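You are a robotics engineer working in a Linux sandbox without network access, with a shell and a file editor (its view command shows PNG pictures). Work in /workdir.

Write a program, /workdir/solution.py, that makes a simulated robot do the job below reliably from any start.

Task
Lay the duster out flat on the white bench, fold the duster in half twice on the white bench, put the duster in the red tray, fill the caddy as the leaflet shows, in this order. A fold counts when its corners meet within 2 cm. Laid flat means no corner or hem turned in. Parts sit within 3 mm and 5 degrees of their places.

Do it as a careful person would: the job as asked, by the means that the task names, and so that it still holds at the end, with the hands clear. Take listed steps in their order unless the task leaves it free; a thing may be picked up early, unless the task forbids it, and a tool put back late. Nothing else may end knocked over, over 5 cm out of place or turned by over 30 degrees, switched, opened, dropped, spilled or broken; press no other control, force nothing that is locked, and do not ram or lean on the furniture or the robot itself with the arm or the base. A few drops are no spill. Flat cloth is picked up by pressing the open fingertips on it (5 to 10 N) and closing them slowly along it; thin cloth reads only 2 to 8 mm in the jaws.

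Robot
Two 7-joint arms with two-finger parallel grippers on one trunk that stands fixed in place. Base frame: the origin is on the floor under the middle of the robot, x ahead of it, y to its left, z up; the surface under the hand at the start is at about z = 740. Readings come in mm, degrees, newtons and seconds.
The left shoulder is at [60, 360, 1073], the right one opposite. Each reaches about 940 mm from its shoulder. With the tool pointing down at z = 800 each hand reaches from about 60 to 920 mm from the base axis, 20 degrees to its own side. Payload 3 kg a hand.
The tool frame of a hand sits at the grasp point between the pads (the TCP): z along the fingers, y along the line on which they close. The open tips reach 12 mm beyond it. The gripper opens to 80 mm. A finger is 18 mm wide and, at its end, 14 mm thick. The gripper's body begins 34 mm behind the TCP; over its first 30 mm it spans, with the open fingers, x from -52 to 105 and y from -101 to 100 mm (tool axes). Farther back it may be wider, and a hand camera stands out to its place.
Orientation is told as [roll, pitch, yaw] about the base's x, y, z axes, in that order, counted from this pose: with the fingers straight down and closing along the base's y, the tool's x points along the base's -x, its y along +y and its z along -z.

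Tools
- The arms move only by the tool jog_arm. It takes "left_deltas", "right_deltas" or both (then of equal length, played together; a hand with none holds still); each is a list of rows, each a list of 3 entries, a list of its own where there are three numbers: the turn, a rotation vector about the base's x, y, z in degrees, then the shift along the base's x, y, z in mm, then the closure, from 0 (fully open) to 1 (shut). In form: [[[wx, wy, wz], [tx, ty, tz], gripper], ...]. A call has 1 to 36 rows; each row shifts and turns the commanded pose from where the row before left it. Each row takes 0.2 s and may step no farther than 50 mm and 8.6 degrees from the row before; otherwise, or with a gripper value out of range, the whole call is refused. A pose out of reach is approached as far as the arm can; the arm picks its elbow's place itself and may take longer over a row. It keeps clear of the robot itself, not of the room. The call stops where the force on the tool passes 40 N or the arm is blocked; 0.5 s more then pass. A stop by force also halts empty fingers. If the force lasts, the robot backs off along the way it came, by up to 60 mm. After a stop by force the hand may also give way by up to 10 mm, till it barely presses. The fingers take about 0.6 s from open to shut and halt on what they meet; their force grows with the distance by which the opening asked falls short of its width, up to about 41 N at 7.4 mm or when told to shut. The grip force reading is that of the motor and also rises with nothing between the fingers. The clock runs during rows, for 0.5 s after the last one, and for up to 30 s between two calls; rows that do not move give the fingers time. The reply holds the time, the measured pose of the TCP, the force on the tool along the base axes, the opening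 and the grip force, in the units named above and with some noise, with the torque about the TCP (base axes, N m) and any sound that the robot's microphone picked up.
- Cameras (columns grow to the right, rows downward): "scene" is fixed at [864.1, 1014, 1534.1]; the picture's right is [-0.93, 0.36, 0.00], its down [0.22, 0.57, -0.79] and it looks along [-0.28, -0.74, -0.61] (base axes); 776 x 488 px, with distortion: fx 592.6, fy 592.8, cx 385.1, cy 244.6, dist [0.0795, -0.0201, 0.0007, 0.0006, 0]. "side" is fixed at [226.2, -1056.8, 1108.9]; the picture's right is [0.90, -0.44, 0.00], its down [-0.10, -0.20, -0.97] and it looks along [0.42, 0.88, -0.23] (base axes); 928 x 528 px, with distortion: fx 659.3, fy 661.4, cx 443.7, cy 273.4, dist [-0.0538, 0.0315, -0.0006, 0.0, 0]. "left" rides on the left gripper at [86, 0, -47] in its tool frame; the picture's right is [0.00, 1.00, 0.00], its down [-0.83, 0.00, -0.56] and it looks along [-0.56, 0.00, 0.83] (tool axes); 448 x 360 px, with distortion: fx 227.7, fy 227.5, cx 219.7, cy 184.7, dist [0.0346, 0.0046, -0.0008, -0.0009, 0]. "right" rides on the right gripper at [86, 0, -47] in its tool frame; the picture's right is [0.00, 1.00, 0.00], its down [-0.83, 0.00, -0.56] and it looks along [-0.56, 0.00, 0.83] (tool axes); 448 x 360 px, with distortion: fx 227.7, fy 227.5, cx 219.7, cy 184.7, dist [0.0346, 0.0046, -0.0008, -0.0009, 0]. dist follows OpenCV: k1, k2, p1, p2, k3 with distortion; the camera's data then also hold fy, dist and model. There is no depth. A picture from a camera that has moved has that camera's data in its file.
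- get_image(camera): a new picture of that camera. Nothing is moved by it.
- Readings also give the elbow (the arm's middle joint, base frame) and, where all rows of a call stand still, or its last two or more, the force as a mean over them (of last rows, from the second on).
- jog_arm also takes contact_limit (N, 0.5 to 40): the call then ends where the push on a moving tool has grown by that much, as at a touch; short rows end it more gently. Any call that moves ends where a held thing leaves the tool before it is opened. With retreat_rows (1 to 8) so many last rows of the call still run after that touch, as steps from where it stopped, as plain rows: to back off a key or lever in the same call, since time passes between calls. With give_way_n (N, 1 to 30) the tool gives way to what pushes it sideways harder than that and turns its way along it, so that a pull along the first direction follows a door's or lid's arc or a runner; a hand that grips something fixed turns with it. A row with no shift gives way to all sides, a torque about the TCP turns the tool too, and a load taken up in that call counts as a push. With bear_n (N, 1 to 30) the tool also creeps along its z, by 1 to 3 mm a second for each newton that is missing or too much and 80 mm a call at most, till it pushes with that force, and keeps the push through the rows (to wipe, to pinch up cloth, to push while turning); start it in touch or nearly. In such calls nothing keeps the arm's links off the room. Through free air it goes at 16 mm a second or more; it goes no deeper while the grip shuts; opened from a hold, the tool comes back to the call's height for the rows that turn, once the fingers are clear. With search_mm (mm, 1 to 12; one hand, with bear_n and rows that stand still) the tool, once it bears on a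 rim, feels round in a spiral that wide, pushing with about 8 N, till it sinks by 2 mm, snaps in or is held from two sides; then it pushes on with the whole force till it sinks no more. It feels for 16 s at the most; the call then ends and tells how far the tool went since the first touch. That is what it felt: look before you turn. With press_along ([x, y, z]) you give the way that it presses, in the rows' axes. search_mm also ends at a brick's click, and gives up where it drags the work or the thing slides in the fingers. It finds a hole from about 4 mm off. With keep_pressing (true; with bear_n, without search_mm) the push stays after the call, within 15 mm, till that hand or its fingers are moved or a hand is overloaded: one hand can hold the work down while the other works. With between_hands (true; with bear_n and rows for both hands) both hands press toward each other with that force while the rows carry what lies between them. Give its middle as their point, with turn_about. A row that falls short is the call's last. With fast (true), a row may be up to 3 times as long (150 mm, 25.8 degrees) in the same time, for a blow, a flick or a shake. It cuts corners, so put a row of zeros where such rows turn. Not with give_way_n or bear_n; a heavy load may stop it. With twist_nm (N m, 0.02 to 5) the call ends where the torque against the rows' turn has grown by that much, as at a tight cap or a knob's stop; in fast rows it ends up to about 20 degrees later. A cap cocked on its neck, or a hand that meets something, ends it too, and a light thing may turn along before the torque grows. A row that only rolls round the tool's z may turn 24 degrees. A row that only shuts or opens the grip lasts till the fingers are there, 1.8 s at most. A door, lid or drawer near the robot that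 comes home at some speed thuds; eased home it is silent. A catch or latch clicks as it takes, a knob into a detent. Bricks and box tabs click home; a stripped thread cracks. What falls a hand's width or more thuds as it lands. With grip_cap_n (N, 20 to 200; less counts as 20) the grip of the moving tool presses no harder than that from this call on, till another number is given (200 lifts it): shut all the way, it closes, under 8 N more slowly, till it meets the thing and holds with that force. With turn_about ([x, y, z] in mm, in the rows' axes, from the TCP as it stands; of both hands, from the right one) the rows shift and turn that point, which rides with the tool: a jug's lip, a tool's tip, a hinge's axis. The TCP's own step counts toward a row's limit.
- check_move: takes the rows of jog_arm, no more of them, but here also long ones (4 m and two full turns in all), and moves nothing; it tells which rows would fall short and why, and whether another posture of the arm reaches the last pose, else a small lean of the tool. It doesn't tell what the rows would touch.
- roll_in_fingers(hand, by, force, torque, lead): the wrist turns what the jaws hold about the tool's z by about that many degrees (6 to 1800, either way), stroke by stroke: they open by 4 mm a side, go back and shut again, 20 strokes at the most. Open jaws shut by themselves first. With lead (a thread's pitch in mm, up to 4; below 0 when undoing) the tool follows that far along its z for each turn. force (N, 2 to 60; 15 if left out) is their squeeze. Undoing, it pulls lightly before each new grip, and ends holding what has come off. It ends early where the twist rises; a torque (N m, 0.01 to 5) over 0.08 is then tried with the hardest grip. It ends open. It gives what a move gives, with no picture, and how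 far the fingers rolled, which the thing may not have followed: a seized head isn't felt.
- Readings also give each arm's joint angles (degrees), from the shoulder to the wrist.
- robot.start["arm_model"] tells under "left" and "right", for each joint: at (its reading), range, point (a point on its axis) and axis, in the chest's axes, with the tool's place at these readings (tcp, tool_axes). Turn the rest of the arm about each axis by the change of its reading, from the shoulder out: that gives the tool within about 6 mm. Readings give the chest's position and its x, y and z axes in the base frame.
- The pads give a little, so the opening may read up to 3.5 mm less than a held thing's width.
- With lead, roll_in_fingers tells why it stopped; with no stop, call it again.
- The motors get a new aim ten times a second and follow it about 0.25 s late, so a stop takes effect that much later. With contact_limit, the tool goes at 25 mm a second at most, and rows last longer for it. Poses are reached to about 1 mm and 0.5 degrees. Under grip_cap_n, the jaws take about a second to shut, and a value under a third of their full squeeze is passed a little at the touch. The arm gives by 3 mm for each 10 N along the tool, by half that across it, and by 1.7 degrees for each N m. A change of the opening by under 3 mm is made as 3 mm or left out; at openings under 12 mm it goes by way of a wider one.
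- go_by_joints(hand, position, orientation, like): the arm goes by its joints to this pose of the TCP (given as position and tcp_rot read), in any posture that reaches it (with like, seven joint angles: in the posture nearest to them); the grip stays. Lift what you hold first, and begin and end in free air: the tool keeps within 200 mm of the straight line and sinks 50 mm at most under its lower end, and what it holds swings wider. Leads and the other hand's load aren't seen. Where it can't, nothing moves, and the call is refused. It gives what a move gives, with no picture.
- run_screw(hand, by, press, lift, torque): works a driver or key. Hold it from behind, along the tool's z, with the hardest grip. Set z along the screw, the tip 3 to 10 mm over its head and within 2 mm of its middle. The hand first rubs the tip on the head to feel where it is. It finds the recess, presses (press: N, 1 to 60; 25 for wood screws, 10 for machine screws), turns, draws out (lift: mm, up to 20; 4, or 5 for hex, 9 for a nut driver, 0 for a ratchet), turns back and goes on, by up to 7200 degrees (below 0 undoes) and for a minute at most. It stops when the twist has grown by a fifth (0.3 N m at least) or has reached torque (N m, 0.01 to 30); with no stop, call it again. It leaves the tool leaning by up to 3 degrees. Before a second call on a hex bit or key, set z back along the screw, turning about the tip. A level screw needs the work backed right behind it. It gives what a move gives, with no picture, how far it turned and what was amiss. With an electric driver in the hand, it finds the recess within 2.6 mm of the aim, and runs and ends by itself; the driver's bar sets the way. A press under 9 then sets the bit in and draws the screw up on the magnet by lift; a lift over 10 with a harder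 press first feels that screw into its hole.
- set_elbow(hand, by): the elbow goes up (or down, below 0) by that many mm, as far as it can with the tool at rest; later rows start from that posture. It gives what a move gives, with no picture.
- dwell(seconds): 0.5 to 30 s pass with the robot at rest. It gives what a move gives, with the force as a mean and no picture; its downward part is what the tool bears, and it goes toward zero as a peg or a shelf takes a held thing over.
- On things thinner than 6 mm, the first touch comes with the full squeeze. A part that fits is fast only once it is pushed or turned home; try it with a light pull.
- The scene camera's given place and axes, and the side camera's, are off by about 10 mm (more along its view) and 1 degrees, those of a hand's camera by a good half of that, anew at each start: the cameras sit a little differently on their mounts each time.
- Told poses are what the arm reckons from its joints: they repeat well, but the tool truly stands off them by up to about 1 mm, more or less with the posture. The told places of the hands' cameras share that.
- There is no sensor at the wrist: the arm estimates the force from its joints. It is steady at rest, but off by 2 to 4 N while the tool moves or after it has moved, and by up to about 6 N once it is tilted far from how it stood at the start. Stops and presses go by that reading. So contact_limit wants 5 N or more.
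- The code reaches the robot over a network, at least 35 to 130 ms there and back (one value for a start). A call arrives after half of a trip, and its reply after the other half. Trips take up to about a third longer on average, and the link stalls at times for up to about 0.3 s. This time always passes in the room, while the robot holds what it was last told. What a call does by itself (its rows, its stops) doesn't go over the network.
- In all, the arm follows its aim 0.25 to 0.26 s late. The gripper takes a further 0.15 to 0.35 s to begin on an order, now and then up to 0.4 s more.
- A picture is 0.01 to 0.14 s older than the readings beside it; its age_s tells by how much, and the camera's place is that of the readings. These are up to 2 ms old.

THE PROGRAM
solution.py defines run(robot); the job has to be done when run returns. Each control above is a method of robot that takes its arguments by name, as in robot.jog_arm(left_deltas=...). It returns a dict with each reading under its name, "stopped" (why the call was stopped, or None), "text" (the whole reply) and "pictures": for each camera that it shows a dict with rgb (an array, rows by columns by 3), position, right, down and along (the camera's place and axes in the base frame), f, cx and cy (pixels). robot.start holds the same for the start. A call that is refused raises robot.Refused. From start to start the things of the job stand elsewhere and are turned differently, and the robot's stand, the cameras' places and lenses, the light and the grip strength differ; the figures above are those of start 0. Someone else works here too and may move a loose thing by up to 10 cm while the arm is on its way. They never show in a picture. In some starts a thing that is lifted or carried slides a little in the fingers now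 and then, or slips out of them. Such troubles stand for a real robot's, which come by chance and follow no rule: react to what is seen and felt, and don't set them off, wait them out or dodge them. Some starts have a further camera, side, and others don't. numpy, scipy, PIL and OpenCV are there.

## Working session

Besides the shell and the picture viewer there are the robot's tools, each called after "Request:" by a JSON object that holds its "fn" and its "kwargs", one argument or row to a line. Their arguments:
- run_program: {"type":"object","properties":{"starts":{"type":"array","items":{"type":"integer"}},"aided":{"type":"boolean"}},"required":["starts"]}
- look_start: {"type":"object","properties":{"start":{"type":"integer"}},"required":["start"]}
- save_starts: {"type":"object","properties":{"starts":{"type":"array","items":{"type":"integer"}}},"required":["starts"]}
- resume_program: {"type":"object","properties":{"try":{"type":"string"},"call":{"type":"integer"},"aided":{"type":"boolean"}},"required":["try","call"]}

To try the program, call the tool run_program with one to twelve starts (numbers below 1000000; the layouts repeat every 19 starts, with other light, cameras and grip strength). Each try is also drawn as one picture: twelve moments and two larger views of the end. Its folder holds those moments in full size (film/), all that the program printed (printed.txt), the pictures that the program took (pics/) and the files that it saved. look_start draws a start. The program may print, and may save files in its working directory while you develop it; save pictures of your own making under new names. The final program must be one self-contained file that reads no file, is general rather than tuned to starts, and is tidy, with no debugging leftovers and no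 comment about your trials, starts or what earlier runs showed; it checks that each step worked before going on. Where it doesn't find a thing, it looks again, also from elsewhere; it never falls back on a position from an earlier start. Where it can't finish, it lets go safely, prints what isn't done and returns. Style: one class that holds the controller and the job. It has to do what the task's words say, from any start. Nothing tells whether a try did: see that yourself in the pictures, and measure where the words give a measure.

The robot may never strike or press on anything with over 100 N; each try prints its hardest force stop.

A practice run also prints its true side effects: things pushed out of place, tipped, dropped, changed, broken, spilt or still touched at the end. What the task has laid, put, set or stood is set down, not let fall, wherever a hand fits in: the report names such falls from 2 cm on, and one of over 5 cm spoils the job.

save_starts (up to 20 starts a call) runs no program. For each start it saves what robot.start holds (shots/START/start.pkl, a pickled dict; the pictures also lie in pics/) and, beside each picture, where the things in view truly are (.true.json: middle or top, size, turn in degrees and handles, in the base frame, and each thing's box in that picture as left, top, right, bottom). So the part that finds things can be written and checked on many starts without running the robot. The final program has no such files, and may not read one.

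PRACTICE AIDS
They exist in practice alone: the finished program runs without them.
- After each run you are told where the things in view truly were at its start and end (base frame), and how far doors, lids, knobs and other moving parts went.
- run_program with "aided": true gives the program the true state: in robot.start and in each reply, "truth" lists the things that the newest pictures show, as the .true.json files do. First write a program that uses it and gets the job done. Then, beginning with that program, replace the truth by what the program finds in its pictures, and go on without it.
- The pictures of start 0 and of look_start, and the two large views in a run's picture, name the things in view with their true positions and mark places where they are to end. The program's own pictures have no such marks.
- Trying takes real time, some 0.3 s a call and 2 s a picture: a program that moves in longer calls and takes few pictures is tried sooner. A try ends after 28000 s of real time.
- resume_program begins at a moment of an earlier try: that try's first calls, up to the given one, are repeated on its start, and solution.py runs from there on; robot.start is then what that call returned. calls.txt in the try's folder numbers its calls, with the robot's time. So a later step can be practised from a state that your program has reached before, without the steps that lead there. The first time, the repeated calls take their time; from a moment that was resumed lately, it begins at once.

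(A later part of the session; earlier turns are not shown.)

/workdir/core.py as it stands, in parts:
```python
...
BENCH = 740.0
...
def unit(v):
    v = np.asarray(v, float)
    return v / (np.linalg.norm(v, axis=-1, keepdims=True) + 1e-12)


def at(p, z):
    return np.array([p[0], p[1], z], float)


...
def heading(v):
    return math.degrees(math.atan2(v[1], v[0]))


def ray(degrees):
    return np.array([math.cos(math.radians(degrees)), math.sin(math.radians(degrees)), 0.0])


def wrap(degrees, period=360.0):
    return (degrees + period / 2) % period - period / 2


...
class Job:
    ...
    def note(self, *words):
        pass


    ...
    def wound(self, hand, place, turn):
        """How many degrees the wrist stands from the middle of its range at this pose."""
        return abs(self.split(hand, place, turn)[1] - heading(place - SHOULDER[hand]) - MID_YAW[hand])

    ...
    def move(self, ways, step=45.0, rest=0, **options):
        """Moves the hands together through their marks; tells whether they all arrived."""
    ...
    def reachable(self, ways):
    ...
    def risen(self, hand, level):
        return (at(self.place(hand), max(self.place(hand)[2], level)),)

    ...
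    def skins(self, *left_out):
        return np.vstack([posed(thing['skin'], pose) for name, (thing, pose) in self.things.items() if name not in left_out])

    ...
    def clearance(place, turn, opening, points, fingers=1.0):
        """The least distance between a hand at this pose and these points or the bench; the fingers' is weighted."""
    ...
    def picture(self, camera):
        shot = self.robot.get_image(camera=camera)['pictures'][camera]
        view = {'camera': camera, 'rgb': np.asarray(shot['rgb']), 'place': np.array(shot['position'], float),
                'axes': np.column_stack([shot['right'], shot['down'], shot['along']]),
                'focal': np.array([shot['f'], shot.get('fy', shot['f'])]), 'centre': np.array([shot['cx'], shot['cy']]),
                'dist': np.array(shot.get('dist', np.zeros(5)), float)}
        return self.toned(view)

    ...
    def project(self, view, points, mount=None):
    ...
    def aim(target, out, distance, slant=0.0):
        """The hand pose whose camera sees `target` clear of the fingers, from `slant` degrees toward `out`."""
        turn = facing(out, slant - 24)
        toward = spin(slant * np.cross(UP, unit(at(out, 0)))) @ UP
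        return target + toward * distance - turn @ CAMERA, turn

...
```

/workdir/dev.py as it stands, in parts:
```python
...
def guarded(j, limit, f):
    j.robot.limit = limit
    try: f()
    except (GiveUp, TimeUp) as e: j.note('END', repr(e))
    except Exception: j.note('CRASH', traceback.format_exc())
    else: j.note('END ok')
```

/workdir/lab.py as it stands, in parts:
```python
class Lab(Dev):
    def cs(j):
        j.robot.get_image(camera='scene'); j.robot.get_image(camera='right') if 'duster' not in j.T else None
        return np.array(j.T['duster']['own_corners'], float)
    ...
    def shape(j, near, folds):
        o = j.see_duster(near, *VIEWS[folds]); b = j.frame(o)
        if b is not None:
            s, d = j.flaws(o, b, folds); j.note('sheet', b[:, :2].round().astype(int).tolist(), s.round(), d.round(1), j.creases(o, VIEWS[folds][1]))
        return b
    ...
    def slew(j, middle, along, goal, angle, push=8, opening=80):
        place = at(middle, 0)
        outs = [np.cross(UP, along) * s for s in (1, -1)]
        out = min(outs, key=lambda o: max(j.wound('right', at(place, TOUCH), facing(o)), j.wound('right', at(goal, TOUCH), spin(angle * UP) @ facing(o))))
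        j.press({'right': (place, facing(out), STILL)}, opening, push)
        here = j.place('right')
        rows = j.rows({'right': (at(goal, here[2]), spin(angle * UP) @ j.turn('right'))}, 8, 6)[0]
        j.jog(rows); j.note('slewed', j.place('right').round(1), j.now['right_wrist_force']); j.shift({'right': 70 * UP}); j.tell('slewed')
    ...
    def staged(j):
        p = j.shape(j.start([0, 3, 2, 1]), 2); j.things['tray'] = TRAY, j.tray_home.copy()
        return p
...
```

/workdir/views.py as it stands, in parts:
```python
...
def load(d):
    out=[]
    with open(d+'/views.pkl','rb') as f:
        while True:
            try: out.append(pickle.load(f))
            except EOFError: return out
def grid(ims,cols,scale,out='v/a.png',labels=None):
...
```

```bash
cd /workdir && cat lab.py dev.py e20.py e22.py mk.sh mkl.sh
```

```text
class Lab(Dev):
    def cs(j):
        j.robot.get_image(camera='scene'); j.robot.get_image(camera='right') if 'duster' not in j.T else None
        return np.array(j.T['duster']['own_corners'], float)
    def tell(j, what):
        c = j.cs()[j.order]
        e = np.linalg.norm(c[:, None, :2] - c[:, :2], axis=2).max()
        j.note('>>', what, 'L1', c[0].astype(int).tolist(), (c[1:] - c[0]).astype(int).tolist(), '2d %.0f 3d %.0f' % (e, np.linalg.norm(c[:, None] - c, axis=2).max()), 'top', j.T['duster']['top_z'])
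        return e
    def shape(j, near, folds):
        o = j.see_duster(near, *VIEWS[folds]); b = j.frame(o)
        if b is not None:
            s, d = j.flaws(o, b, folds); j.note('sheet', b[:, :2].round().astype(int).tolist(), s.round(), d.round(1), j.creases(o, VIEWS[folds][1]))
        return b
    def gather(j, edge, inward, depth, opening, push, dip, slide=1.0, lift=0.0, level=0.0):
        """inner finger's face `depth` inside the edge point"""
        place = at(edge + inward * (depth - opening / 2), level + (opening / 2 + 14) * math.sin(math.radians(abs(dip))) - 2.5 * (dip > 0))
        turn = tipped(facing(j.out_for('right', place, inward)), -inward, dip)
        j.press({'right': (place, turn, STILL)}, opening, push)
        n = max(3, round(opening / 8.3)); drift = inward * opening / 2 * slide + lift * UP
        j.jog({'right': [[[0, 0, 0], (drift / n * (k <= n)).tolist(), min(1.0, 1 - opening / 80 * (1 - k / n))] for k in range(1, n + 4)]})
        if j.width('right') > 5: j.jaws({'right': 0})
        j.move({'right': (j.place('right') + 20 * UP, None, 1.0)}, rest=1)
        j.note('>> gathered', depth, opening, push, dip, slide, lift, 'w', j.width('right'))
        return j.width('right')
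    def reopen(j, inward, opening, push, slide=1.0):
        """down until it presses, then open with the inner finger still"""
        here = j.place('right'); j.move({'right': (at(here, TOUCH + 14),)}, 9, rest=2)
        wanted = np.clip(j.load('right'), -5, 5) + push
        j.move({'right': (at(here, TOUCH + 5),)}, 4, rest=2)
        for _ in range(4):
            if abs(j.load('right') - wanted) < 2: break
            j.shift({'right': UP * np.clip(0.38 * (j.load('right') - wanted), -3, 2.5)}, rest=2)
        j.note('reopen at', j.place('right').round(1), round(j.load('right') - wanted + push, 1))
        n = max(3, round(opening / 10)); drift = -inward * opening / 2 * slide
        j.jog({'right': [[[0, 0, 0], (drift / n * (1 < k <= n + 1)).tolist(), 1 - opening / 80 * min(1, k / n)] for k in range(1, n + 3)]})
        j.shift({'right': 70 * UP})
    def begin(j):
        j.adopt(); c = j.cs(); k = np.argsort(-c[:, 1]); l, r = k[:2], k[2:]
        j.order = list(l[np.argsort(c[l, 2])]) + list(r[np.argsort(-c[r, 2])]); j.tell('start')
        return np.array(j.T['duster']['centre'], float) * (1, 1, 0)
    def fold2(j, half, tries, tilt, short=22):
        near_right, far_right, far_left, near_left = j.side_first(half, -ACROSS)
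        for along, depth, opening, push, dip in tries:
            start, end = near_right + unit(far_right - near_right) * along, near_left + unit(far_left - near_left) * along
            inward = unit(end - start)
            if j.gather(start, inward, depth, opening, push, dip) > 4.2: break
            j.shift({'right': -12 * UP}); j.let_go({'right': -inward * 25}); j.tell('refused')
        else:
            return None
        here, turn = j.place('right'), facing(j.out_for('right', start, inward))
        way = end - inward * (depth - 25 + short) - at(here, 0)
        j.move({'right': [(at(here + way * share, TOUCH + rise), tipped(turn, way, tilt * max(0.0, 2 * share - 1))) for share, rise in j.arc]}, 22)
        j.let_go({'right': inward * 8}, 36); j.tell('folded tilt %d' % tilt)
        return j.shape(half.mean(0) + inward * 83, 2)
    def haul(j, by, turn=None, high=868, end=774):
        here = j.place('right'); goal = at(here, 0) + by; u = unit(by); n = np.linalg.norm(by)
        route = [(at(goal - u * back, z), turn) for back, z in ((n - 20, high - 18), (170, high), (110, high - 8), (60, (high + 802) / 2), (20, 798), (0, end)) if back < n]
        j.move({'right': route}, 22)
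    def nip(j, place, inward, opening, push, dip=0.0, slide=1.0, pics=0, level=0.0, out=None, per=8.3):
        """TCP at place, closing along inward; inner finger stays if slide=1"""
        place = at(place, level + (opening / 2 + 14) * math.sin(math.radians(abs(dip))) - 2.5 * (dip > 0))
        turn = tipped(facing(j.out_for('right', place, inward) if out is None else out), -inward, dip)
        j.press({'right': (place, turn, STILL)}, opening, push)
        n = max(3, round(opening / per)); drift = inward * opening / 2 * slide
        rows = [[[0, 0, 0], (drift / n * (k <= n)).tolist(), min(1.0, 1 - opening / 80 * (1 - k / n))] for k in range(1, n + 4)]
        if pics:
            j.picture('right')
            for part in np.array_split(np.arange(len(rows)), pics):
                j.jog({'right': [rows[k] for k in part]}); j.note('part', j.width('right'), j.place('right').round(1), j.now['right_wrist_force']); j.picture('right')
        else: j.jog({'right': rows})
        if j.width('right') > 5: j.jaws({'right': 0})
        j.move({'right': (j.place('right') + 20 * UP, None, 1.0)}, rest=1)
        if pics: j.picture('right')
        j.note('>> nipped', opening, push, dip, slide, 'w', j.width('right'))
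        return j.width('right')
    def drop(j, inward, opening=50):
        j.shift({'right': -12 * UP}); j.let_go({'right': -inward * opening / 2}, opening)
    def swing(j, goal, tilt, side=STILL, step=22):
        here, turn = j.place('right'), j.turn('right')
        way = at(goal, 0) - at(here, 0)
        j.move({'right': [(at(here + way * share + side * math.sin(math.pi * share), TOUCH + rise), tipped(turn, way, tilt * max(0.0, 2 * share - 1))) for share, rise in j.arc]}, step)
        j.let_go({'right': unit(way) * 8}, 36); j.tell('folded tilt %d' % tilt)
    def slew(j, middle, along, goal, angle, push=8, opening=80):
        place = at(middle, 0)
        outs = [np.cross(UP, along) * s for s in (1, -1)]
        out = min(outs, key=lambda o: max(j.wound('right', at(place, TOUCH), facing(o)), j.wound('right', at(goal, TOUCH), spin(angle * UP) @ facing(o))))
        j.press({'right': (place, facing(out), STILL)}, opening, push)
        here = j.place('right')
        rows = j.rows({'right': (at(goal, here[2]), spin(angle * UP) @ j.turn('right'))}, 8, 6)[0]
        j.jog(rows); j.note('slewed', j.place('right').round(1), j.now['right_wrist_force']); j.shift({'right': 70 * UP}); j.tell('slewed')
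    def both(j, half, leans, margin=13, inset=4, short=25, tilt=15, push=8, opening=50, way=1):
        box = j.side_first(half, way * AHEAD)
        held, goals = (box[[1, 0]], box[[2, 3]]) if way > 0 else (box[[0, 1]], box[[3, 2]])
        inward, along = unit(goals.sum(0) - held.sum(0)), unit(held[0] - held[1])
        goals = goals - inward * (inset + short) + [-along * margin, along * margin]
        for lean in leans:
            spots = {h: (p - s * along * margin + inward * inset, facing(s * along, lean), inward * 25) for h, p, s in zip(HANDS, held, (1, -1))}
            j.tilt = tilt
            j.note('both', lean, margin, inset, short, tilt)
            if j.fold(spots, dict(zip(HANDS, goals)), tilt): break
        j.tell('folded')
        return j.shape(half.mean(0) + inward * 83, 2)
    def start(j, order=None):
        j.adopt(); c = j.cs(); j.order = order or list(np.argsort(c[:, 2])); j.tell('start')
        return np.array(j.T['duster']['centre'], float) * (1, 1, 0)
    def nip2(j, spots, opening, push, per=8.3):
        j.press(spots, opening, push)
        n = max(3, round(opening / per))
        j.jog({h: [[[0, 0, 0], (d / n * (k <= n)).tolist(), min(1.0, 1 - opening / 80 * (1 - k / n))] for k in range(1, n + 4)] for h, (_, _, d) in spots.items()})
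        if max(j.width(h) for h in spots) > 5: j.jaws(dict.fromkeys(spots, 0))
        j.move({h: (j.place(h) + 20 * UP, None, 1.0) for h in spots}, rest=1)
        j.note('>> nipped', opening, push, {h: j.width(h) for h in spots})
        for h in spots: j.picture(h)
    def middle_fold(j, half, opening, push, margin=14, off=0, route=((0, 190), (30, 165), (100, 80), (150, 30), (175, 14)), tilt=15, way=1):
        box = j.side_first(half, AHEAD)   # far right, far left, near left, near right
        left, right = (box[1] + box[2]) / 2, (box[0] + box[3]) / 2
        across = unit(left - right); along = np.cross(across, UP) * way
        spots = {h: (p - s * across * margin + along * off, facing(s * across), STILL) for h, p, s in zip(HANDS, (left, right), (1, -1))}
        j.nip2(spots, opening, push); j.tell('nipped')
        here = {h: j.place(h) for h in HANDS}
        ways = {h: [(at(here[h] + along * d, TOUCH + z), tipped(spots[h][1], along, tilt * max(0, 1 - z / 100))) for d, z in route] for h in HANDS}
        j.move({h: w[:1] for h, w in ways.items()}, 25, rest=2); j.tell('lifted')
        j.move({h: w[1:] for h, w in ways.items()}, 22); j.tell('laid')
        j.let_go({h: along * 8 for h in HANDS}, 36); j.tell('released')
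        return j.shape(half.mean(0) + along * (route[-1][0] - 60), 2)
    def classic(j, half, lean=6, margin=13, inset=11, short=25, tilt=15, push=12, opening=50, pics=True, drift=8, release=36):
        box = j.side_first(half, AHEAD)
        held, goals = box[[1, 0]], box[[2, 3]]
        inward, along = unit(goals.sum(0) - held.sum(0)), unit(held[0] - held[1])
        goals = goals - inward * (inset + short) + [-along * margin, along * margin]
        spots = {h: (p - s * along * margin + inward * inset, facing(s * along, lean), inward * opening / 2) for h, p, s in zip(HANDS, held, (1, -1))}
        j.nip2(spots, opening, push); j.tell('nipped')
        def arc(hand, start, goal):
            way = goal - at(start, 0)
            return [(at(start + way * share, TOUCH + rise), tipped(spots[hand][1], way, tilt * max(0.0, 2 * share - 1))) for share, rise in j.arc]
        j.move({h: arc(h, j.place(h), g) for h, g in zip(HANDS, goals)}, 22); j.tell('laid')
        for h in HANDS: j.picture(h)
        j.let_go({h: inward * drift for h in HANDS}, release); j.tell('released')
        return j.shape(half.mean(0) + inward * 83, 2)
    def tray_in(j, end, turn=None, route=((150, 830), (60, 822), (15, 795), (0, 772)), way=-ACROSS):
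        here = j.place('right'); n = (end - at(here, 0)) @ way
        j.move({'right': [(at(here + way * 15, route[0][1]),)] + [(at(end - way * back, z), turn) for back, z in route if back < n - 15]}, 20)
    def unpleat(j, opening, push, level=0.0, drift=STILL):
        here = j.place('right'); j.move({'right': (at(here, TOUCH + level + 12),)}, 9, rest=2)
        wanted = np.clip(j.load('right'), -5, 5) + push
        j.move({'right': (at(here, TOUCH + level + 2),)}, 4, rest=2)
        for _ in range(4):
            if abs(j.load('right') - wanted) < 2: break
            j.shift({'right': UP * np.clip(0.38 * (j.load('right') - wanted), -3, 2.5)}, rest=2)
        j.note('reopen at', j.place('right').round(1), round(j.load('right') - wanted + push, 1))
        n = max(3, round(opening / 10))
        j.jog({'right': [[[0, 0, 0], (drift / n * (1 < k <= n + 1)).tolist(), 1 - opening / 80 * min(1, k / n)] for k in range(1, n + 3)]})
        j.shift({'right': 70 * UP})
    def staged(j):
        p = j.shape(j.start([0, 3, 2, 1]), 2); j.things['tray'] = TRAY, j.tray_home.copy()
        return p
    def finish(j, what):
        j.tell(what); j.shape(j.tray_home, 2); j.look(right=(j.tray_home, 130, 260, 40))
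    def straddle(j, corner, outward, depth=26, opening=80, push=10, lean=0.0, out=None, per=9.0, pics=True):
        place = at(corner, 0) - outward * depth
        out = j.out_for('right', place, np.cross(UP, outward)) if out is None else out
        turn = tipped(facing(out), outward, lean)
        j.press({'right': (place, turn, STILL)}, opening, push)
        if pics: j.picture('right')
        n = round(opening / per)
        j.jog({'right': [[[0, 0, 0], [0, 0, 0], min(1.0, 1 - opening / 80 * (1 - k / n))] for k in range(1, n + 4)]})
        if j.width('right') > 14: j.jaws({'right': 0})
        j.move({'right': (j.place('right') + 20 * UP, None, 1.0)}, rest=1)
        if pics: j.picture('right')
        j.note('>> straddled', depth, opening, push, lean, 'w', j.width('right'))
    def own(j, p):
        """closed corner, unit vector along spine (to open side), unit vector along crease (to ends)"""
        c = j.cs()[j.order]; k = np.argmax(np.linalg.norm(p[:, :2] - c[:, :2].mean(0), axis=1))
        return p[k], unit(p[k - 1] - p[k]), unit(p[(k + 1) % 4] - p[k]), c
    def offs(j, p, what):
        _, s, e, c = j.own(p)
        j.note('>> OFF', what, '(to ends, to open side)', ((c[1:] - c[0]) @ np.column_stack([e, s])).round().astype(int).tolist())
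    def present(j, near, what, goal):
        p = j.shape(near, 2); closed, s, e, _ = j.own(p)
        way = {'closed': -(s + e), 'open': s + e, 'spine': -e, 'crease': -s, 'ends': e}[what]
        angle = wrap(180 - heading(way))
        if abs(angle) > 8 or gap(p.mean(0), goal) > 15:
            j.slew(p.mean(0), s, goal, angle); p = j.shape(goal, 2)
        j.offs(p, 'before ' + what)
        return p
    def lug(j, by, high=828, end=768, turn=None):
        here = j.place('right')
        j.move({'right': [(at(here + by * 0.1, high),), (at(here + by * 0.6, high),), (at(here + by * 0.88, end + 24), turn), (at(here + by, end),)]}, 20); j.tell('hauled')


import time, pickle, json, traceback
class TimeUp(Exception): pass
class Spy:
    def __init__(s, robot): s.r = robot; s.start = robot.start; s.Refused = robot.Refused; s.truth = {}; s.n = 0; s.take(robot.start); s.t0 = time.time(); s.limit = 1e9
    def take(s, rep):
        for t in rep.get('truth', []) or []: s.truth[t['name'] + ('_top' if 'top' in t else '')] = t
        return rep
    def __getattr__(s, k):
        def f(**kw):
            if time.time() - s.t0 > s.limit: raise TimeUp()
            s.n += 1
            return s.take(getattr(s.r, k)(**kw))
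        return f
class Dev(Job):
    short, tilt, spare, deeper, dip, spine = (27, 24), 15.0, 2.0, 10, 1.5, 8
    arc = ((0.12, 55), (0.32, 102), (0.5, 116), (0.68, 102), (0.86, 58), (0.97, 26), (1, 14))
    stow_route, crease_limit = ((190, 820), (90, 815), (20, 795), (0, 774)), (0, 250, 400)
    def adopt(j):
        j.robot.get_image(camera='scene'); T = j.T
        B = T['white bench_top']['top']; j.near_edge, j.right_edge = B[0] - 340, B[1] - 590
        j.things['tray'] = TRAY, np.array([min(j.near_edge + 557, 955), j.right_edge + 147, 0]); j.things['caddy'] = CADDY, j.true('caddy')
        j.tray_home = np.array([B[0] - 150, B[1] - 325, 0])
        for k in PARTS:
            if j.true(k) is not None: j.things[k] = UPRIGHT[k], j.true(k)
        key = min(MOUNTS, key=lambda m: gap(m[0], j.true('caddy')))
        j.mount = {h: np.array(m) for h, m in zip(HANDS, key[1:])}
        j.parking = j.things['tray'][1].copy()
        j.zone = np.array([min(max(j.near_edge + 185, 520), min(j.near_edge + 557, 955) - 318), np.clip(j.skins('tray')[:, 1].min() - 285, j.right_edge + 330, -220), 0])
    last = None
    def laid(self, kind, ends): pass
    def __init__(self, robot):
        self.t0 = time.time(); self.shots = []
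        super().__init__(Spy(robot)); self.T = self.robot.truth
        self.rng = np.random.default_rng(int(self.place('left').sum() * 10 + self.place('right').sum() * 7))
    def note(self, *a):
        if a:
            with open('log.txt', 'a') as f: print('[%3d %5.1f|%4.0f]' % (self.robot.n, self.now['time'], time.time() - self.t0), *a, file=f)
    def picture(self, cam):
        w = super().picture(cam); v = {k: x for k, x in w.items() if k not in ('soft', 'tones')}
        v['truth'] = json.loads(json.dumps(self.T)); v['n'] = self.robot.n; v['mount'] = self.mount[cam].copy()
        v['last'] = self.last; v['tcp'] = self.place(cam); v['turn'] = self.turn(cam); v['width'] = self.width(cam)
        with open('views.pkl', 'ab') as f: pickle.dump(v, f)
        return w
    def true(self, name):
        for k, t in self.T.items():
            if k.split()[-1] == name: return np.r_[t['centre'][:2], t.get('yaw', 0)]
    def probe(self, a=None, b=None, c=None):
        if not self.T: return ''
        if isinstance(a, str) and a == 'pocket': return 'pocket err %s' % (posed(at(POCKETS[b], 0), c) - posed(at(POCKETS[b], 0), self.true('caddy')))[:2].round(1)
        if isinstance(a, str):
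            if self.true(a) is None: return ''
            e = b - self.true(a); e[2] = wrap(e[2], 90 if a == 'tray' else 180); return 'err %s' % e.round(1)
        c = np.array(self.T['duster']['own_corners'], float)
        if a is None: return 'spread %.0f %s' % (max(np.linalg.norm(p - q) for p in c for q in c), (c - c.mean(0)).round().astype(int).tolist())
        k = np.argsort(c @ a); c = c[k]
        return [((p - q if p[2] > q[2] else q - p) @ np.column_stack([np.cross(a, UP), a, UP])).round().tolist() for p, q in (c[:2], c[2:])]
    def see_duster(self, *a, **k):
        o = super().see_duster(*a, **k); d = self.T.get('duster')
        if d: self.note('TRUE', np.array(d['own_corners'], int).tolist(), 'top', d['top_z'], 'open', d['lies_open'])
        self.vary()
        return o
    def vary(self): pass
    def survey(self):
        heap = super().survey()
        if self.T:
            B = self.T['white bench_top']['top']
            self.note('SURVEY edges', round(self.near_edge - B[0] + 340), round(self.right_edge - B[1] + 590), {k: (p - self.true(k))[:2].round(1).tolist() for k, (_, p) in self.things.items() if k != 'leaflet' and self.true(k) is not None})
        return heap
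def guarded(j, limit, f):
    j.robot.limit = limit
    try: f()
    except (GiveUp, TimeUp) as e: j.note('END', repr(e))
    except Exception: j.note('CRASH', traceback.format_exc())
    else: j.note('END ok')

LOW = ((190, 820), (90, 815), (20, 795), (0, 774))
HIGH = ((250, 850), (170, 868), (110, 860), (60, 835), (20, 798), (0, 774))
TALL = ((250, 880), (150, 905), (105, 885), (55, 835), (15, 792), (0, 772))
class Exp(Dev):
    short = (25, 22)
    def corners_now(j):
        return np.array(j.T['duster']['own_corners'], float)
    def error(j, folds):
        c = j.corners_now()[:, :2]; d = np.linalg.norm(c[:, None] - c, axis=2)
        return d.max() if folds == 2 else (d + 999 * np.eye(4)).min(1).max()
    def vary(j):
        r = j.rng
        if j.fumbles: return
        j.deeper, j.dip = int(r.choice([8, 12])), float(r.choice([0, 2]))
        j.tilt = float(r.choice([0, 15, 15]))
        j.spine = int(r.choice([4, 12]))
        j.stow_route = [LOW, HIGH, HIGH, TALL][r.integers(4)]
        j.taut = bool(r.random() < 0.5)
    def after(j, what):
        j.robot.get_image(camera='right'); j.note(what, j.corners_now().astype(int).tolist())
    def smooth(j, *a):
        super().smooth(*a); j.after('AFTER')
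    def fold(j, spots, goals, tilt, least=0.8):
        if len(spots) == 1 or not j.taut:
            j.before = j.corners_now()
            return super().fold(spots, goals, tilt, min(least, 3.6))
        def arc(hand, start):
            way = goals[hand] - at(start, 0)
            return [(at(start + way * share, TOUCH + rise), tipped(spots[hand][1], way, tilt * max(0.0, 2 * share - 1))) for share, rise in j.arc]
        arcs = {h: arc(h, spots[h][0]) for h in spots}
        if not j.unhindered(arcs) or not j.reachable({h: down + arcs[h] for h, down in j.descent(spots).items()}):
            return False
        j.note('FOLDING', len(spots), 'tilt', tilt, {h: g[:2].round().tolist() for h, g in goals.items()})
        j.before = j.corners_now()
        if j.pinch(spots, least=least):
            starts = {h: j.place(h) for h in spots}
            j.move({h: arc(h, starts[h])[:1] for h in spots}, 22, rest=2)
            span, out = gap(j.place('left'), j.place('right')), unit(at(j.place('left') - j.place('right'), 0))
            f0 = [j.now[h + '_wrist_force'] for h in HANDS]
            j.shift({'left': out * 14, 'right': -out * 14}, step=2, contact_limit=5)
            more = gap(j.place('left'), j.place('right')) - span
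            j.note('TAUT', round(more, 1), f0, [j.now[h + '_wrist_force'] for h in HANDS])
            for h, s in zip(HANDS, (1, -1)):
                goals[h] = goals[h] + out * s * max(0, more - 3) / 2; starts[h] = starts[h] + out * s * max(0, more - 3) / 2
            if j.move({h: arc(h, starts[h])[1:] for h in spots}, 22) and all(j.holds(h) for h in spots):
                j.let_go({h: unit(drift) * 8 for h, (_, _, drift) in spots.items()}, 36)
            else:
                j.set_down()
        return True
    def nudge(j, corner, middle, by):
        place = at(corner, 0) + unit(at(middle - corner, 0)) * 38
        push = float(j.rng.choice([3, 6]))
        spots = {'right': (place, facing(j.out_for('right', place, ACROSS)), STILL)}
        if j.workable('right', *spots['right'][:2], 0) and j.reachable(j.descent(spots, 0)):
            j.note('nudge', corner.round(), by[:2].round(), push)
            if j.press(spots, 0, push): j.shift({'right': at(by, 0)}, step=4, rest=1)
            j.shift({'right': 60 * UP}); j.after('NUDGED')
    def tidy(j, near, folds, level=0.0):
        outline, box = super().tidy(near, folds, level)
        if not folds: return outline, box
        e = j.error(folds); j.note('VERDICT', folds, level, box is not None, 'true %.0f' % e, 'fumbles', j.fumbles)
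        if 11 < e < 45 and not j.fumbles and j.frame(outline) is not None:
            c, b = j.corners_now(), getattr(j, 'before', None); done = False
            if folds == 1:
                moved = np.argsort(np.linalg.norm(c - b, axis=1))
                for k in moved[2:]:
                    o = min(moved[:2], key=lambda m: gap(c[m], c[k]))
                    if gap(c[o], c[k]) > 11: j.nudge(c[k], outline.mean(0), c[o] - c[k]); done = True
            elif not level:
                moved = np.argsort(np.linalg.norm(c - b, axis=1)); by = c[moved[:2]].mean(0) - c[moved[2:]].mean(0)
                if gap(by, STILL) > 9: j.nudge(c[moved[2:]].mean(0), outline.mean(0), by); done = True
            if done:
                distance, height = VIEWS[folds]
                outline = j.see_duster(outline.mean(0), distance, height + level); box = j.frame(outline)
                if box is not None:
                    sides, dents = j.flaws(outline, box, folds)
                    j.note('sheet', box[:, :2].round().astype(int).tolist(), 'folds', folds, 'round', 9, sides.round(), dents.round(1), 'creases', j.creases(outline, height + level))
                e = j.error(folds); j.note('VERDICT', folds, level, 'nudged', 'true %.0f' % e)
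        return outline, j.frame(outline) if e < (27, 34)[folds - 1] else None
    def stow(j, packet):
        j.note('STOWED', super().stow(packet))
        return False
def run(robot):
    j = Exp(robot)
    guarded(j, 3500, lambda: j.put_duster_away(j.survey().mean(0)))

def go(j):
    p = j.staged(); G = np.array([640., -38, 0]); near = p.mean(0)
    for kind in ('diag', 'straddle', 'diag2', 'open'):
        p = j.present(near, 'open' if kind == 'open' else 'closed', G)
        corner = p[np.argmin(p[:, 0])]; outward = unit(corner - p.mean(0))
        if kind == 'diag': j.nip(corner - outward * 20, -outward, 50, 12, 0.0, 1.0, pics=1, level=2.0)
        if kind == 'diag2': j.nip(corner - outward * 22, -outward, 76, 14, 0.0, 1.0, pics=1, level=2.0)
        if kind == 'straddle': j.straddle(corner, outward, 18, 66, 8)
        if kind == 'open': j.straddle(corner, outward, 24, 76, 8)
        j.tell('nipped'); j.lug(-110 * AHEAD)
        if kind.startswith('diag'): j.let_go({'right': outward * 8}, 36)
        else: j.unpleat(70, 4)
        near = G - 95 * AHEAD; p = j.shape(near, 2); j.offs(p, 'after ' + kind)
def run(robot):
    j = Lab(robot)
    guarded(j, 900, lambda: go(j))
#!/bin/sh
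cat src/[a-h]_*.py > core.py; cat core.py mounts_dev.py dev.py "$1" > solution.py; python3 -m py_compile solution.py
#!/bin/sh
cat lab.py "$1" > /tmp/lab_e.py; ./mk.sh /tmp/lab_e.py
```

```bash
cd /workdir && cat > e23.py <<'EOF'

def go(j):
    p = j.staged(); G = np.array([560., -60, 0])
    c = j.cs()[j.order]
    k = np.argmin(np.linalg.norm(p[:, :2] - c[:, :2].mean(0), axis=1)); corner = p[k]
    outward = unit(corner - p.mean(0)); j.note('corner', corner.round(), 'out', round(heading(outward)))
    j.slew(p.mean(0), unit(p[1] - p[0]), G, wrap(135 - heading(outward)))
    p = j.shape(G, 2); c = j.cs()[j.order]
    k = np.argmin(np.linalg.norm(p[:, :2] - c[:, :2].mean(0), axis=1)); corner = p[k]
    outward = unit(corner - p.mean(0)); j.note('corner', corner.round(), 'out', round(heading(outward)))
    for veer, slant, dist in ((-45, 76, 120), (-45, 62, 110), (0, 76, 120), (0, 62, 110), (45, 76, 120), (45, 62, 110)):
        for hand in ('right', 'left'):
            pose = j.aim(at(corner - outward * 10, BENCH + 10), ray(heading(outward) + veer), dist, slant)
            way = {hand: [j.risen(hand, 900), (at(pose[0], 900), pose[1], 0.0), (pose[0],)]}
            ok = j.reachable(way); cl = j.clearance(*pose, 80, j.skins())
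            j.note('view', hand, veer, slant, dist, pose[0].round(), 'wound', round(j.wound(hand, *pose)), ok, round(cl))
            if ok and cl > 10 and hand == 'right':
                j.move(way, rest=1); j.picture(hand); j.note(j.now[hand + '_joint angles'])
def run(robot):
    j = Lab(robot)
    guarded(j, 900, lambda: go(j))
EOF
./mkl.sh e23.py; cat views.py show.sh
```

```text
import pickle,glob,sys,numpy as np,cv2
def load(d):
    out=[]
    with open(d+'/views.pkl','rb') as f:
        while True:
            try: out.append(pickle.load(f))
            except EOFError: return out
def grid(ims,cols,scale,out='v/a.png',labels=None):
    T=[]
    for i,im in enumerate(ims):
        im=cv2.resize(np.ascontiguousarray(im),None,fx=scale,fy=scale,interpolation=cv2.INTER_AREA if scale<1 else cv2.INTER_CUBIC)
        if T: im=cv2.resize(im,T[0].shape[1::-1])
        if labels: cv2.putText(im,str(labels[i]),(2,12),0,0.42,(255,0,0),1)
        T.append(im)
    while len(T)%cols: T.append(T[0]*0)
    cv2.imwrite(out,np.vstack([np.hstack(T[i:i+cols]) for i in range(0,len(T),cols)])[:,:,::-1])
if __name__=='__main__':
    ims=[];L=[]
    for d in sys.argv[3:]:
        d,_,sel=d.partition(':'); V=load('runs/'+d)
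        if sel and sel[0].isalpha(): V=[v for v in V if v['camera']==sel]
        elif sel:
            a,b=map(int,sel.split('-')); V=[v for v in V if a<=v['n']<=b]
        ims+=[v['rgb'] for v in V]; L+=['%s %d'%(d[9:],v['n']) for v in V]
    grid(ims,int(sys.argv[1]),float(sys.argv[2]),labels=L)
#!/bin/sh
date; for d in $(ls runs | tail -$1); do echo $d; grep -E '>>|SHORT|STOP|CRASH|Error|NOREACH|reopen|sheet' runs/$d/log.txt | grep -v '>> start' | cut -c1-170; done
```

Request:
{"fn": "resume_program", "kwargs": {
  "try": "035_start71",
  "call": 201,
  "aided": true
}}

```text
start 71: the program ran to its end; ended at 386 s after 33 calls; force stops 0; side effects: none; picture: runs/044_start71/film.png
truly, at the start (base frame, mm): duster middle [607.0, -3.0, 762.0], its own corners [[516.0, 66.0, 750.0], [580.0, -25.0, 741.0], [570.0, -127.0, 741.0], [670.0, 80.0, 741.0]], 26% lying open; white bench top [698.0, 50.0, 740.0], turned -90.0 degrees; red tray top [548.0, -275.0, 744.0], turned -90.0 degrees; cleaning caddy middle [620.0, 453.0, 757.0], turned 106.0 degrees; alcohol bottle middle [478.0, 473.0, 792.0], turned 65.0 degrees; swab tube middle [490.0, 606.0, 791.0], turned 148.0 degrees; contact cleaner can middle [523.0, 144.0, 794.0], turned -116.0 degrees; inspection loupe middle [450.0, 317.0, 769.0], turned 26.0 degrees; abrasive block middle [518.0, 225.0, 772.0], turned 93.0 degrees; grease pot middle [440.0, 192.0, 770.0], turned -119.0 degrees; terminal brush middle [653.0, 139.0, 781.0], turned -38.0 degrees; leaflet middle [835.0, 369.0, 873.0], turned -92.0 degrees; red tray middle [548.0, -275.0, 752.0], turned -90.0 degrees
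truly, at the end (base frame, mm): duster middle [554.0, -58.0, 745.0], its own corners [[477.0, 20.0, 741.0], [480.0, 4.0, 758.0], [476.0, 29.0, 749.0], [475.0, 14.0, 742.0]], 26% lying open; white bench top [698.0, 50.0, 740.0], turned -90.0 degrees; red tray top [547.0, -275.0, 744.0], turned -91.0 degrees; cleaning caddy middle [620.0, 453.0, 757.0], turned 106.0 degrees; alcohol bottle middle [478.0, 473.0, 792.0], turned 65.0 degrees; swab tube middle [490.0, 606.0, 791.0], turned 148.0 degrees; contact cleaner can middle [523.0, 144.0, 794.0], turned -116.0 degrees; inspection loupe middle [450.0, 317.0, 769.0], turned 26.0 degrees; abrasive block middle [518.0, 225.0, 772.0], turned 93.0 degrees; grease pot middle [440.0, 192.0, 770.0], turned -119.0 degrees; terminal brush middle [653.0, 139.0, 781.0], turned -38.0 degrees; red tray middle [547.0, -275.0, 752.0], turned -91.0 degrees
```

```bash
cd /workdir && cat runs/044_start71/log.txt | cut -c1-220; python3 - <<'EOF'
from views import *
V=[v for v in load('runs/044_start71')][-6:]
grid([v['rgb'][::-1,::-1][90:] for v in V],2,1.7,labels=[v['n'] for v in V])
EOF
```

```text
[  3 364.9|  17] >> start L1 [468, 24, 741] [[-3, -6, 1], [-2, 9, 8], [3, -16, 17]] 2d 25 3d 27 top 765.0
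[  4 366.2|  18] left joints [46.0, -32.0, -24.0, 146.0, -14.0, 65.0, -59.0]
[  4 366.2|  18] right joints [25.0, 33.0, 1.0, 84.0, 10.0, 85.0, 24.0]
[  6 367.2|  23] TRUE [[468, 24, 741], [471, 8, 758], [466, 33, 749], [465, 18, 742]] top 765.0 open 0.26
[  6 367.2|  23] sheet [[464, 31], [467, -142], [633, -135], [632, 31]] [9. 2. 1. 4.] [ 5.3  2.2  3.1 12.5] 278
[  7 367.2|  29] corner [464.  31.   0.] out 135
[ 10 372.9|  45] press {'right': (756.5, -0.1)}
[ 11 373.9|  52] slewed [559.  -58.2 756.4] [-2.6, 2.9, 7.5]
[ 13 374.9|  65] >> slewed L1 [477, 20, 741] [[-2, -6, 1], [-1, 9, 8], [3, -16, 17]] 2d 25 3d 27 top 765.0
[ 14 376.1|  66] left joints [46.0, -32.0, -24.0, 146.0, -14.0, 64.0, -58.0]
[ 14 376.1|  66] right joints [32.0, 19.0, -1.0, 120.0, 0.0, 40.0, 30.0]
[ 16 377.5|  72] TRUE [[477, 20, 741], [480, 4, 758], [476, 29, 749], [475, 14, 742]] top 765.0 open 0.26
[ 16 377.5|  72] sheet [[473, 28], [476, -147], [642, -139], [642, 27]] [9. 2. 1. 4.] [ 4.8  2.9  3.3 12.1] 338
[ 17 377.5|  78] corner [473.  28.   0.] out 135
[ 18 377.5|  79] NOREACH right hand would fall short: row 4, 5 (row 4: the arm would meet the other arm; short by 57.0 mm and 35.0 degrees; another posture of the arm reaches the last pose)
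[ 18 377.5|  79] view right -45 76 120 [480.  47. 818.] wound 179 False 1
[ 19 377.5|  79] view left -45 76 120 [480.  47. 818.] wound 8 True 1
[ 20 377.5|  79] NOREACH right hand would fall short: row 4 (row 4: the arm would meet the other arm; short by 4.0 mm and 2.0 degrees; another posture of the arm reaches the last pose)
[ 20 377.5|  79] view right -45 62 110 [480.  21. 818.] wound 177 False 9
[ 21 377.5|  80] view left -45 62 110 [480.  21. 818.] wound 6 True 9
[ 22 377.5|  80] view right 0 76 120 [462.  39. 818.] wound 135 True 0
[ 23 377.5|  80] view left 0 76 120 [462.  39. 818.] wound 39 True 0
[ 24 377.5|  81] view right 0 62 110 [480.  21. 818.] wound 132 True 2
[ 25 377.5|  81] view left 0 62 110 [480.  21. 818.] wound 39 True 2
[ 26 377.5|  81] view right 45 76 120 [454.  21. 818.] wound 89 True 31
[ 28 383.2|  89] [118.6, 62.0, -57.7, 140.9, 15.0, -12.9, 70.5]
[ 29 383.2|  89] NOREACH left hand would fall short: row 4, 5 (row 4: the arm can't take that pose from this posture; short by 46.0 mm and 17.0 degrees; no clear posture reaches the last pose fro
[ 29 383.2|  89] view left 45 76 120 [454.  21. 818.] wound 86 False 31
[ 30 383.2|  90] view right 45 62 110 [480.  21. 818.] wound 87 True 39
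[ 32 385.6|  96] [101.7, 45.7, -50.3, 136.7, 9.0, -6.8, 57.9]
[ 33 385.6|  96] NOREACH left hand would fall short: row 3, 4, 5 (row 3: the arm would meet the other arm; short by 48.0 mm and 16.0 degrees; no clear posture reaches the last pose from here)
[ 33 385.6|  96] view left 45 62 110 [480.  21. 818.] wound 84 False 39
[ 33 385.6|  96] END ok
```

View /workdir/v/a.png

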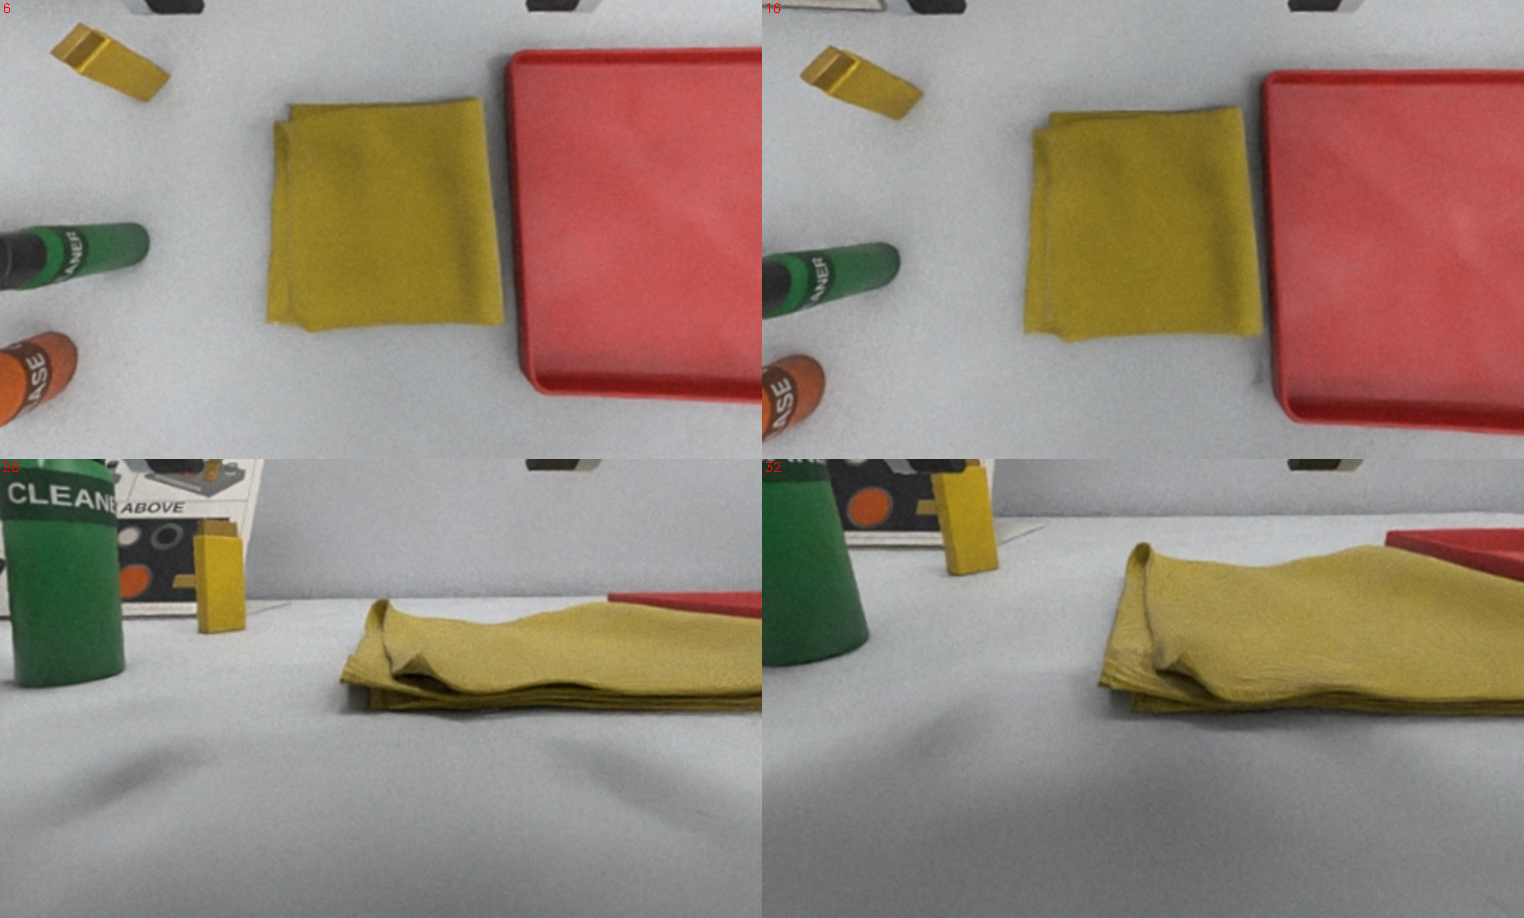

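```bash
cd /workdir && cat > sv.py <<'EOF'
import sys
from views import *
from core import *
J=Job.__new__(Job)
def crop(v,centre,w=64,h=40,s=6,mark=True):
    c=np.array(v['truth']['duster']['own_corners'],float); P=J.project(v,c,v['mount']); m=J.project(v,centre,v['mount'])
    M=np.array([[-s,0,s*m[0]+w*s],[0,-s,s*m[1]+h*s]],float)
    im=cv2.warpAffine(v['rgb'],M,(2*w*s,2*h*s),flags=cv2.INTER_CUBIC)
    if mark:
        for p,q in zip(P,c):
            u=(M@np.r_[p,1]).astype(int); cv2.circle(im,tuple(map(int,u)),3,(255,0,0),-1)
    return im
if __name__=='__main__':
    V=load('runs/'+sys.argv[1])[-int(sys.argv[2]):]
    grid([crop(v,np.array(v['truth']['duster']['own_corners'],float).mean(0)) for v in V],2,1)
EOF
python3 sv.py 044_start71 2
```

```text
(no output)
```

View /workdir/v/a.png

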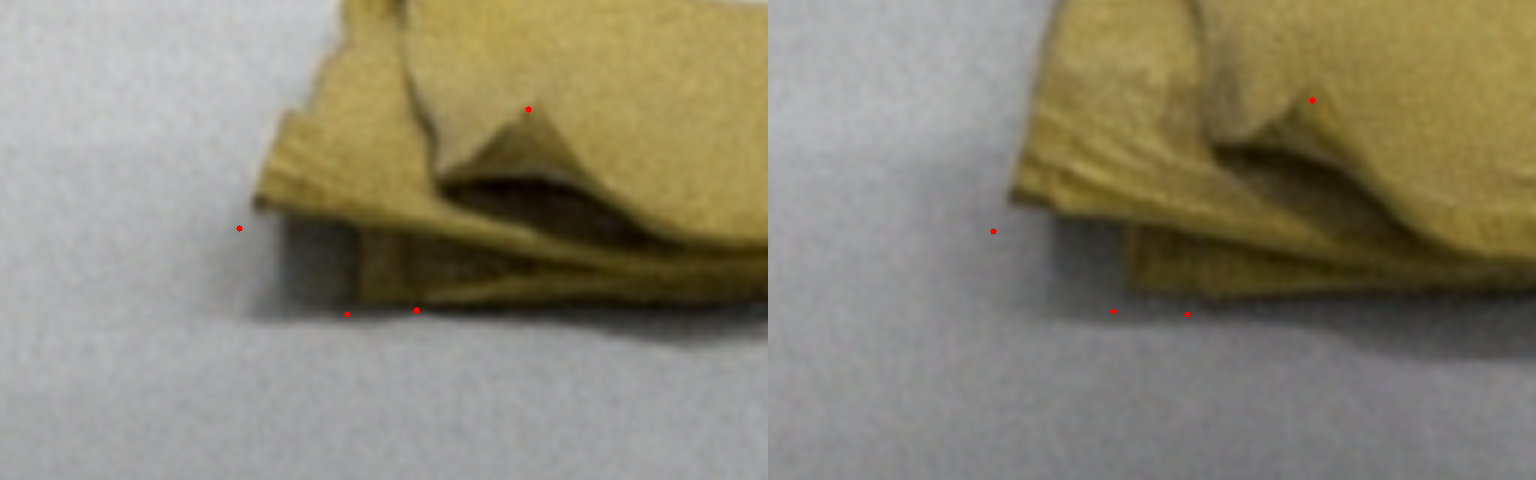

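```bash
cd /workdir && cat f1.py; python3 f1.py 025 2>&1 | head -70
```

```text
import sys, glob, re, ast, numpy as np
def lines(d):
    L = [re.match(r'\[\s*(\d+)\s+([\d.]+)\|\s*(\d+)\] (.*)', l) for l in open(d + '/log.txt')]
    return [(int(m[1]), m[4]) for m in L if m]
def true(s): return np.array(ast.literal_eval(s[s.find('[['):s.find(']]') + 2]), float)
def unit(v): return v / np.linalg.norm(v)
if __name__ == '__main__':
  for d in sorted(sum((glob.glob('runs/' + g) for g in sys.argv[1].split(',')), [])):
    L = lines(d)
    for i, (n, s) in enumerate(L):
        if s.startswith('FOLDING 2'):
            nx = [t for _, t in L[i+1:] if t.startswith(('pinched', 'fold1', 'TRUE', 'spread'))]
            if not nx or not nx[0].startswith('pinched') or '0.0' in nx[0] or len(nx) < 2: continue
            A = true([t for _, t in L[:i] if t.startswith('TRUE')][-1]); f = [t for _, t in L[:i] if t.startswith('fold1')][-1]
            way = int(f.split()[1]); k = np.argsort(A[:, 0] * way); bot, top = k[:2], k[2:]
            bot = bot[np.argsort(-A[bot, 1])]; top = top[np.argsort(-A[top, 1])]
            u = unit((A[bot].sum(0) - A[top].sum(0)) * [1, 1, 0]); v = unit((A[bot[0]] - A[bot[1]]) * [1, 1, 0]); M = np.column_stack([u, v, [0, 0, 1]])
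            out = '%s %3d %s | %s | %s bottom moved %s' % (d[5:8] + d[14:], n, f[6:], s[10:19], '/'.join(re.findall(r': ([\d.]+)', nx[0])), ((true(nx[1]) - A)[bot] @ M)[:, :2].round().astype(int).tolist())
            for _, t in L[i+1:]:
                if t.startswith(('fold', 'spread', 'DO')) : break
                if t.startswith('TRUE'):
                    B = true(t); e = (B[top] - B[bot]) @ M * [[1, -1, 1], [1, 1, 1]]; out += '\n      over,in,up %s max2d %.0f' % (e.round().astype(int).tolist(), np.linalg.norm(e[:, :2], axis=1).max())
                if t.startswith('sheet'): out += '  ' + t[t.find(']]') + 3:][-62:]
            print(out)
```

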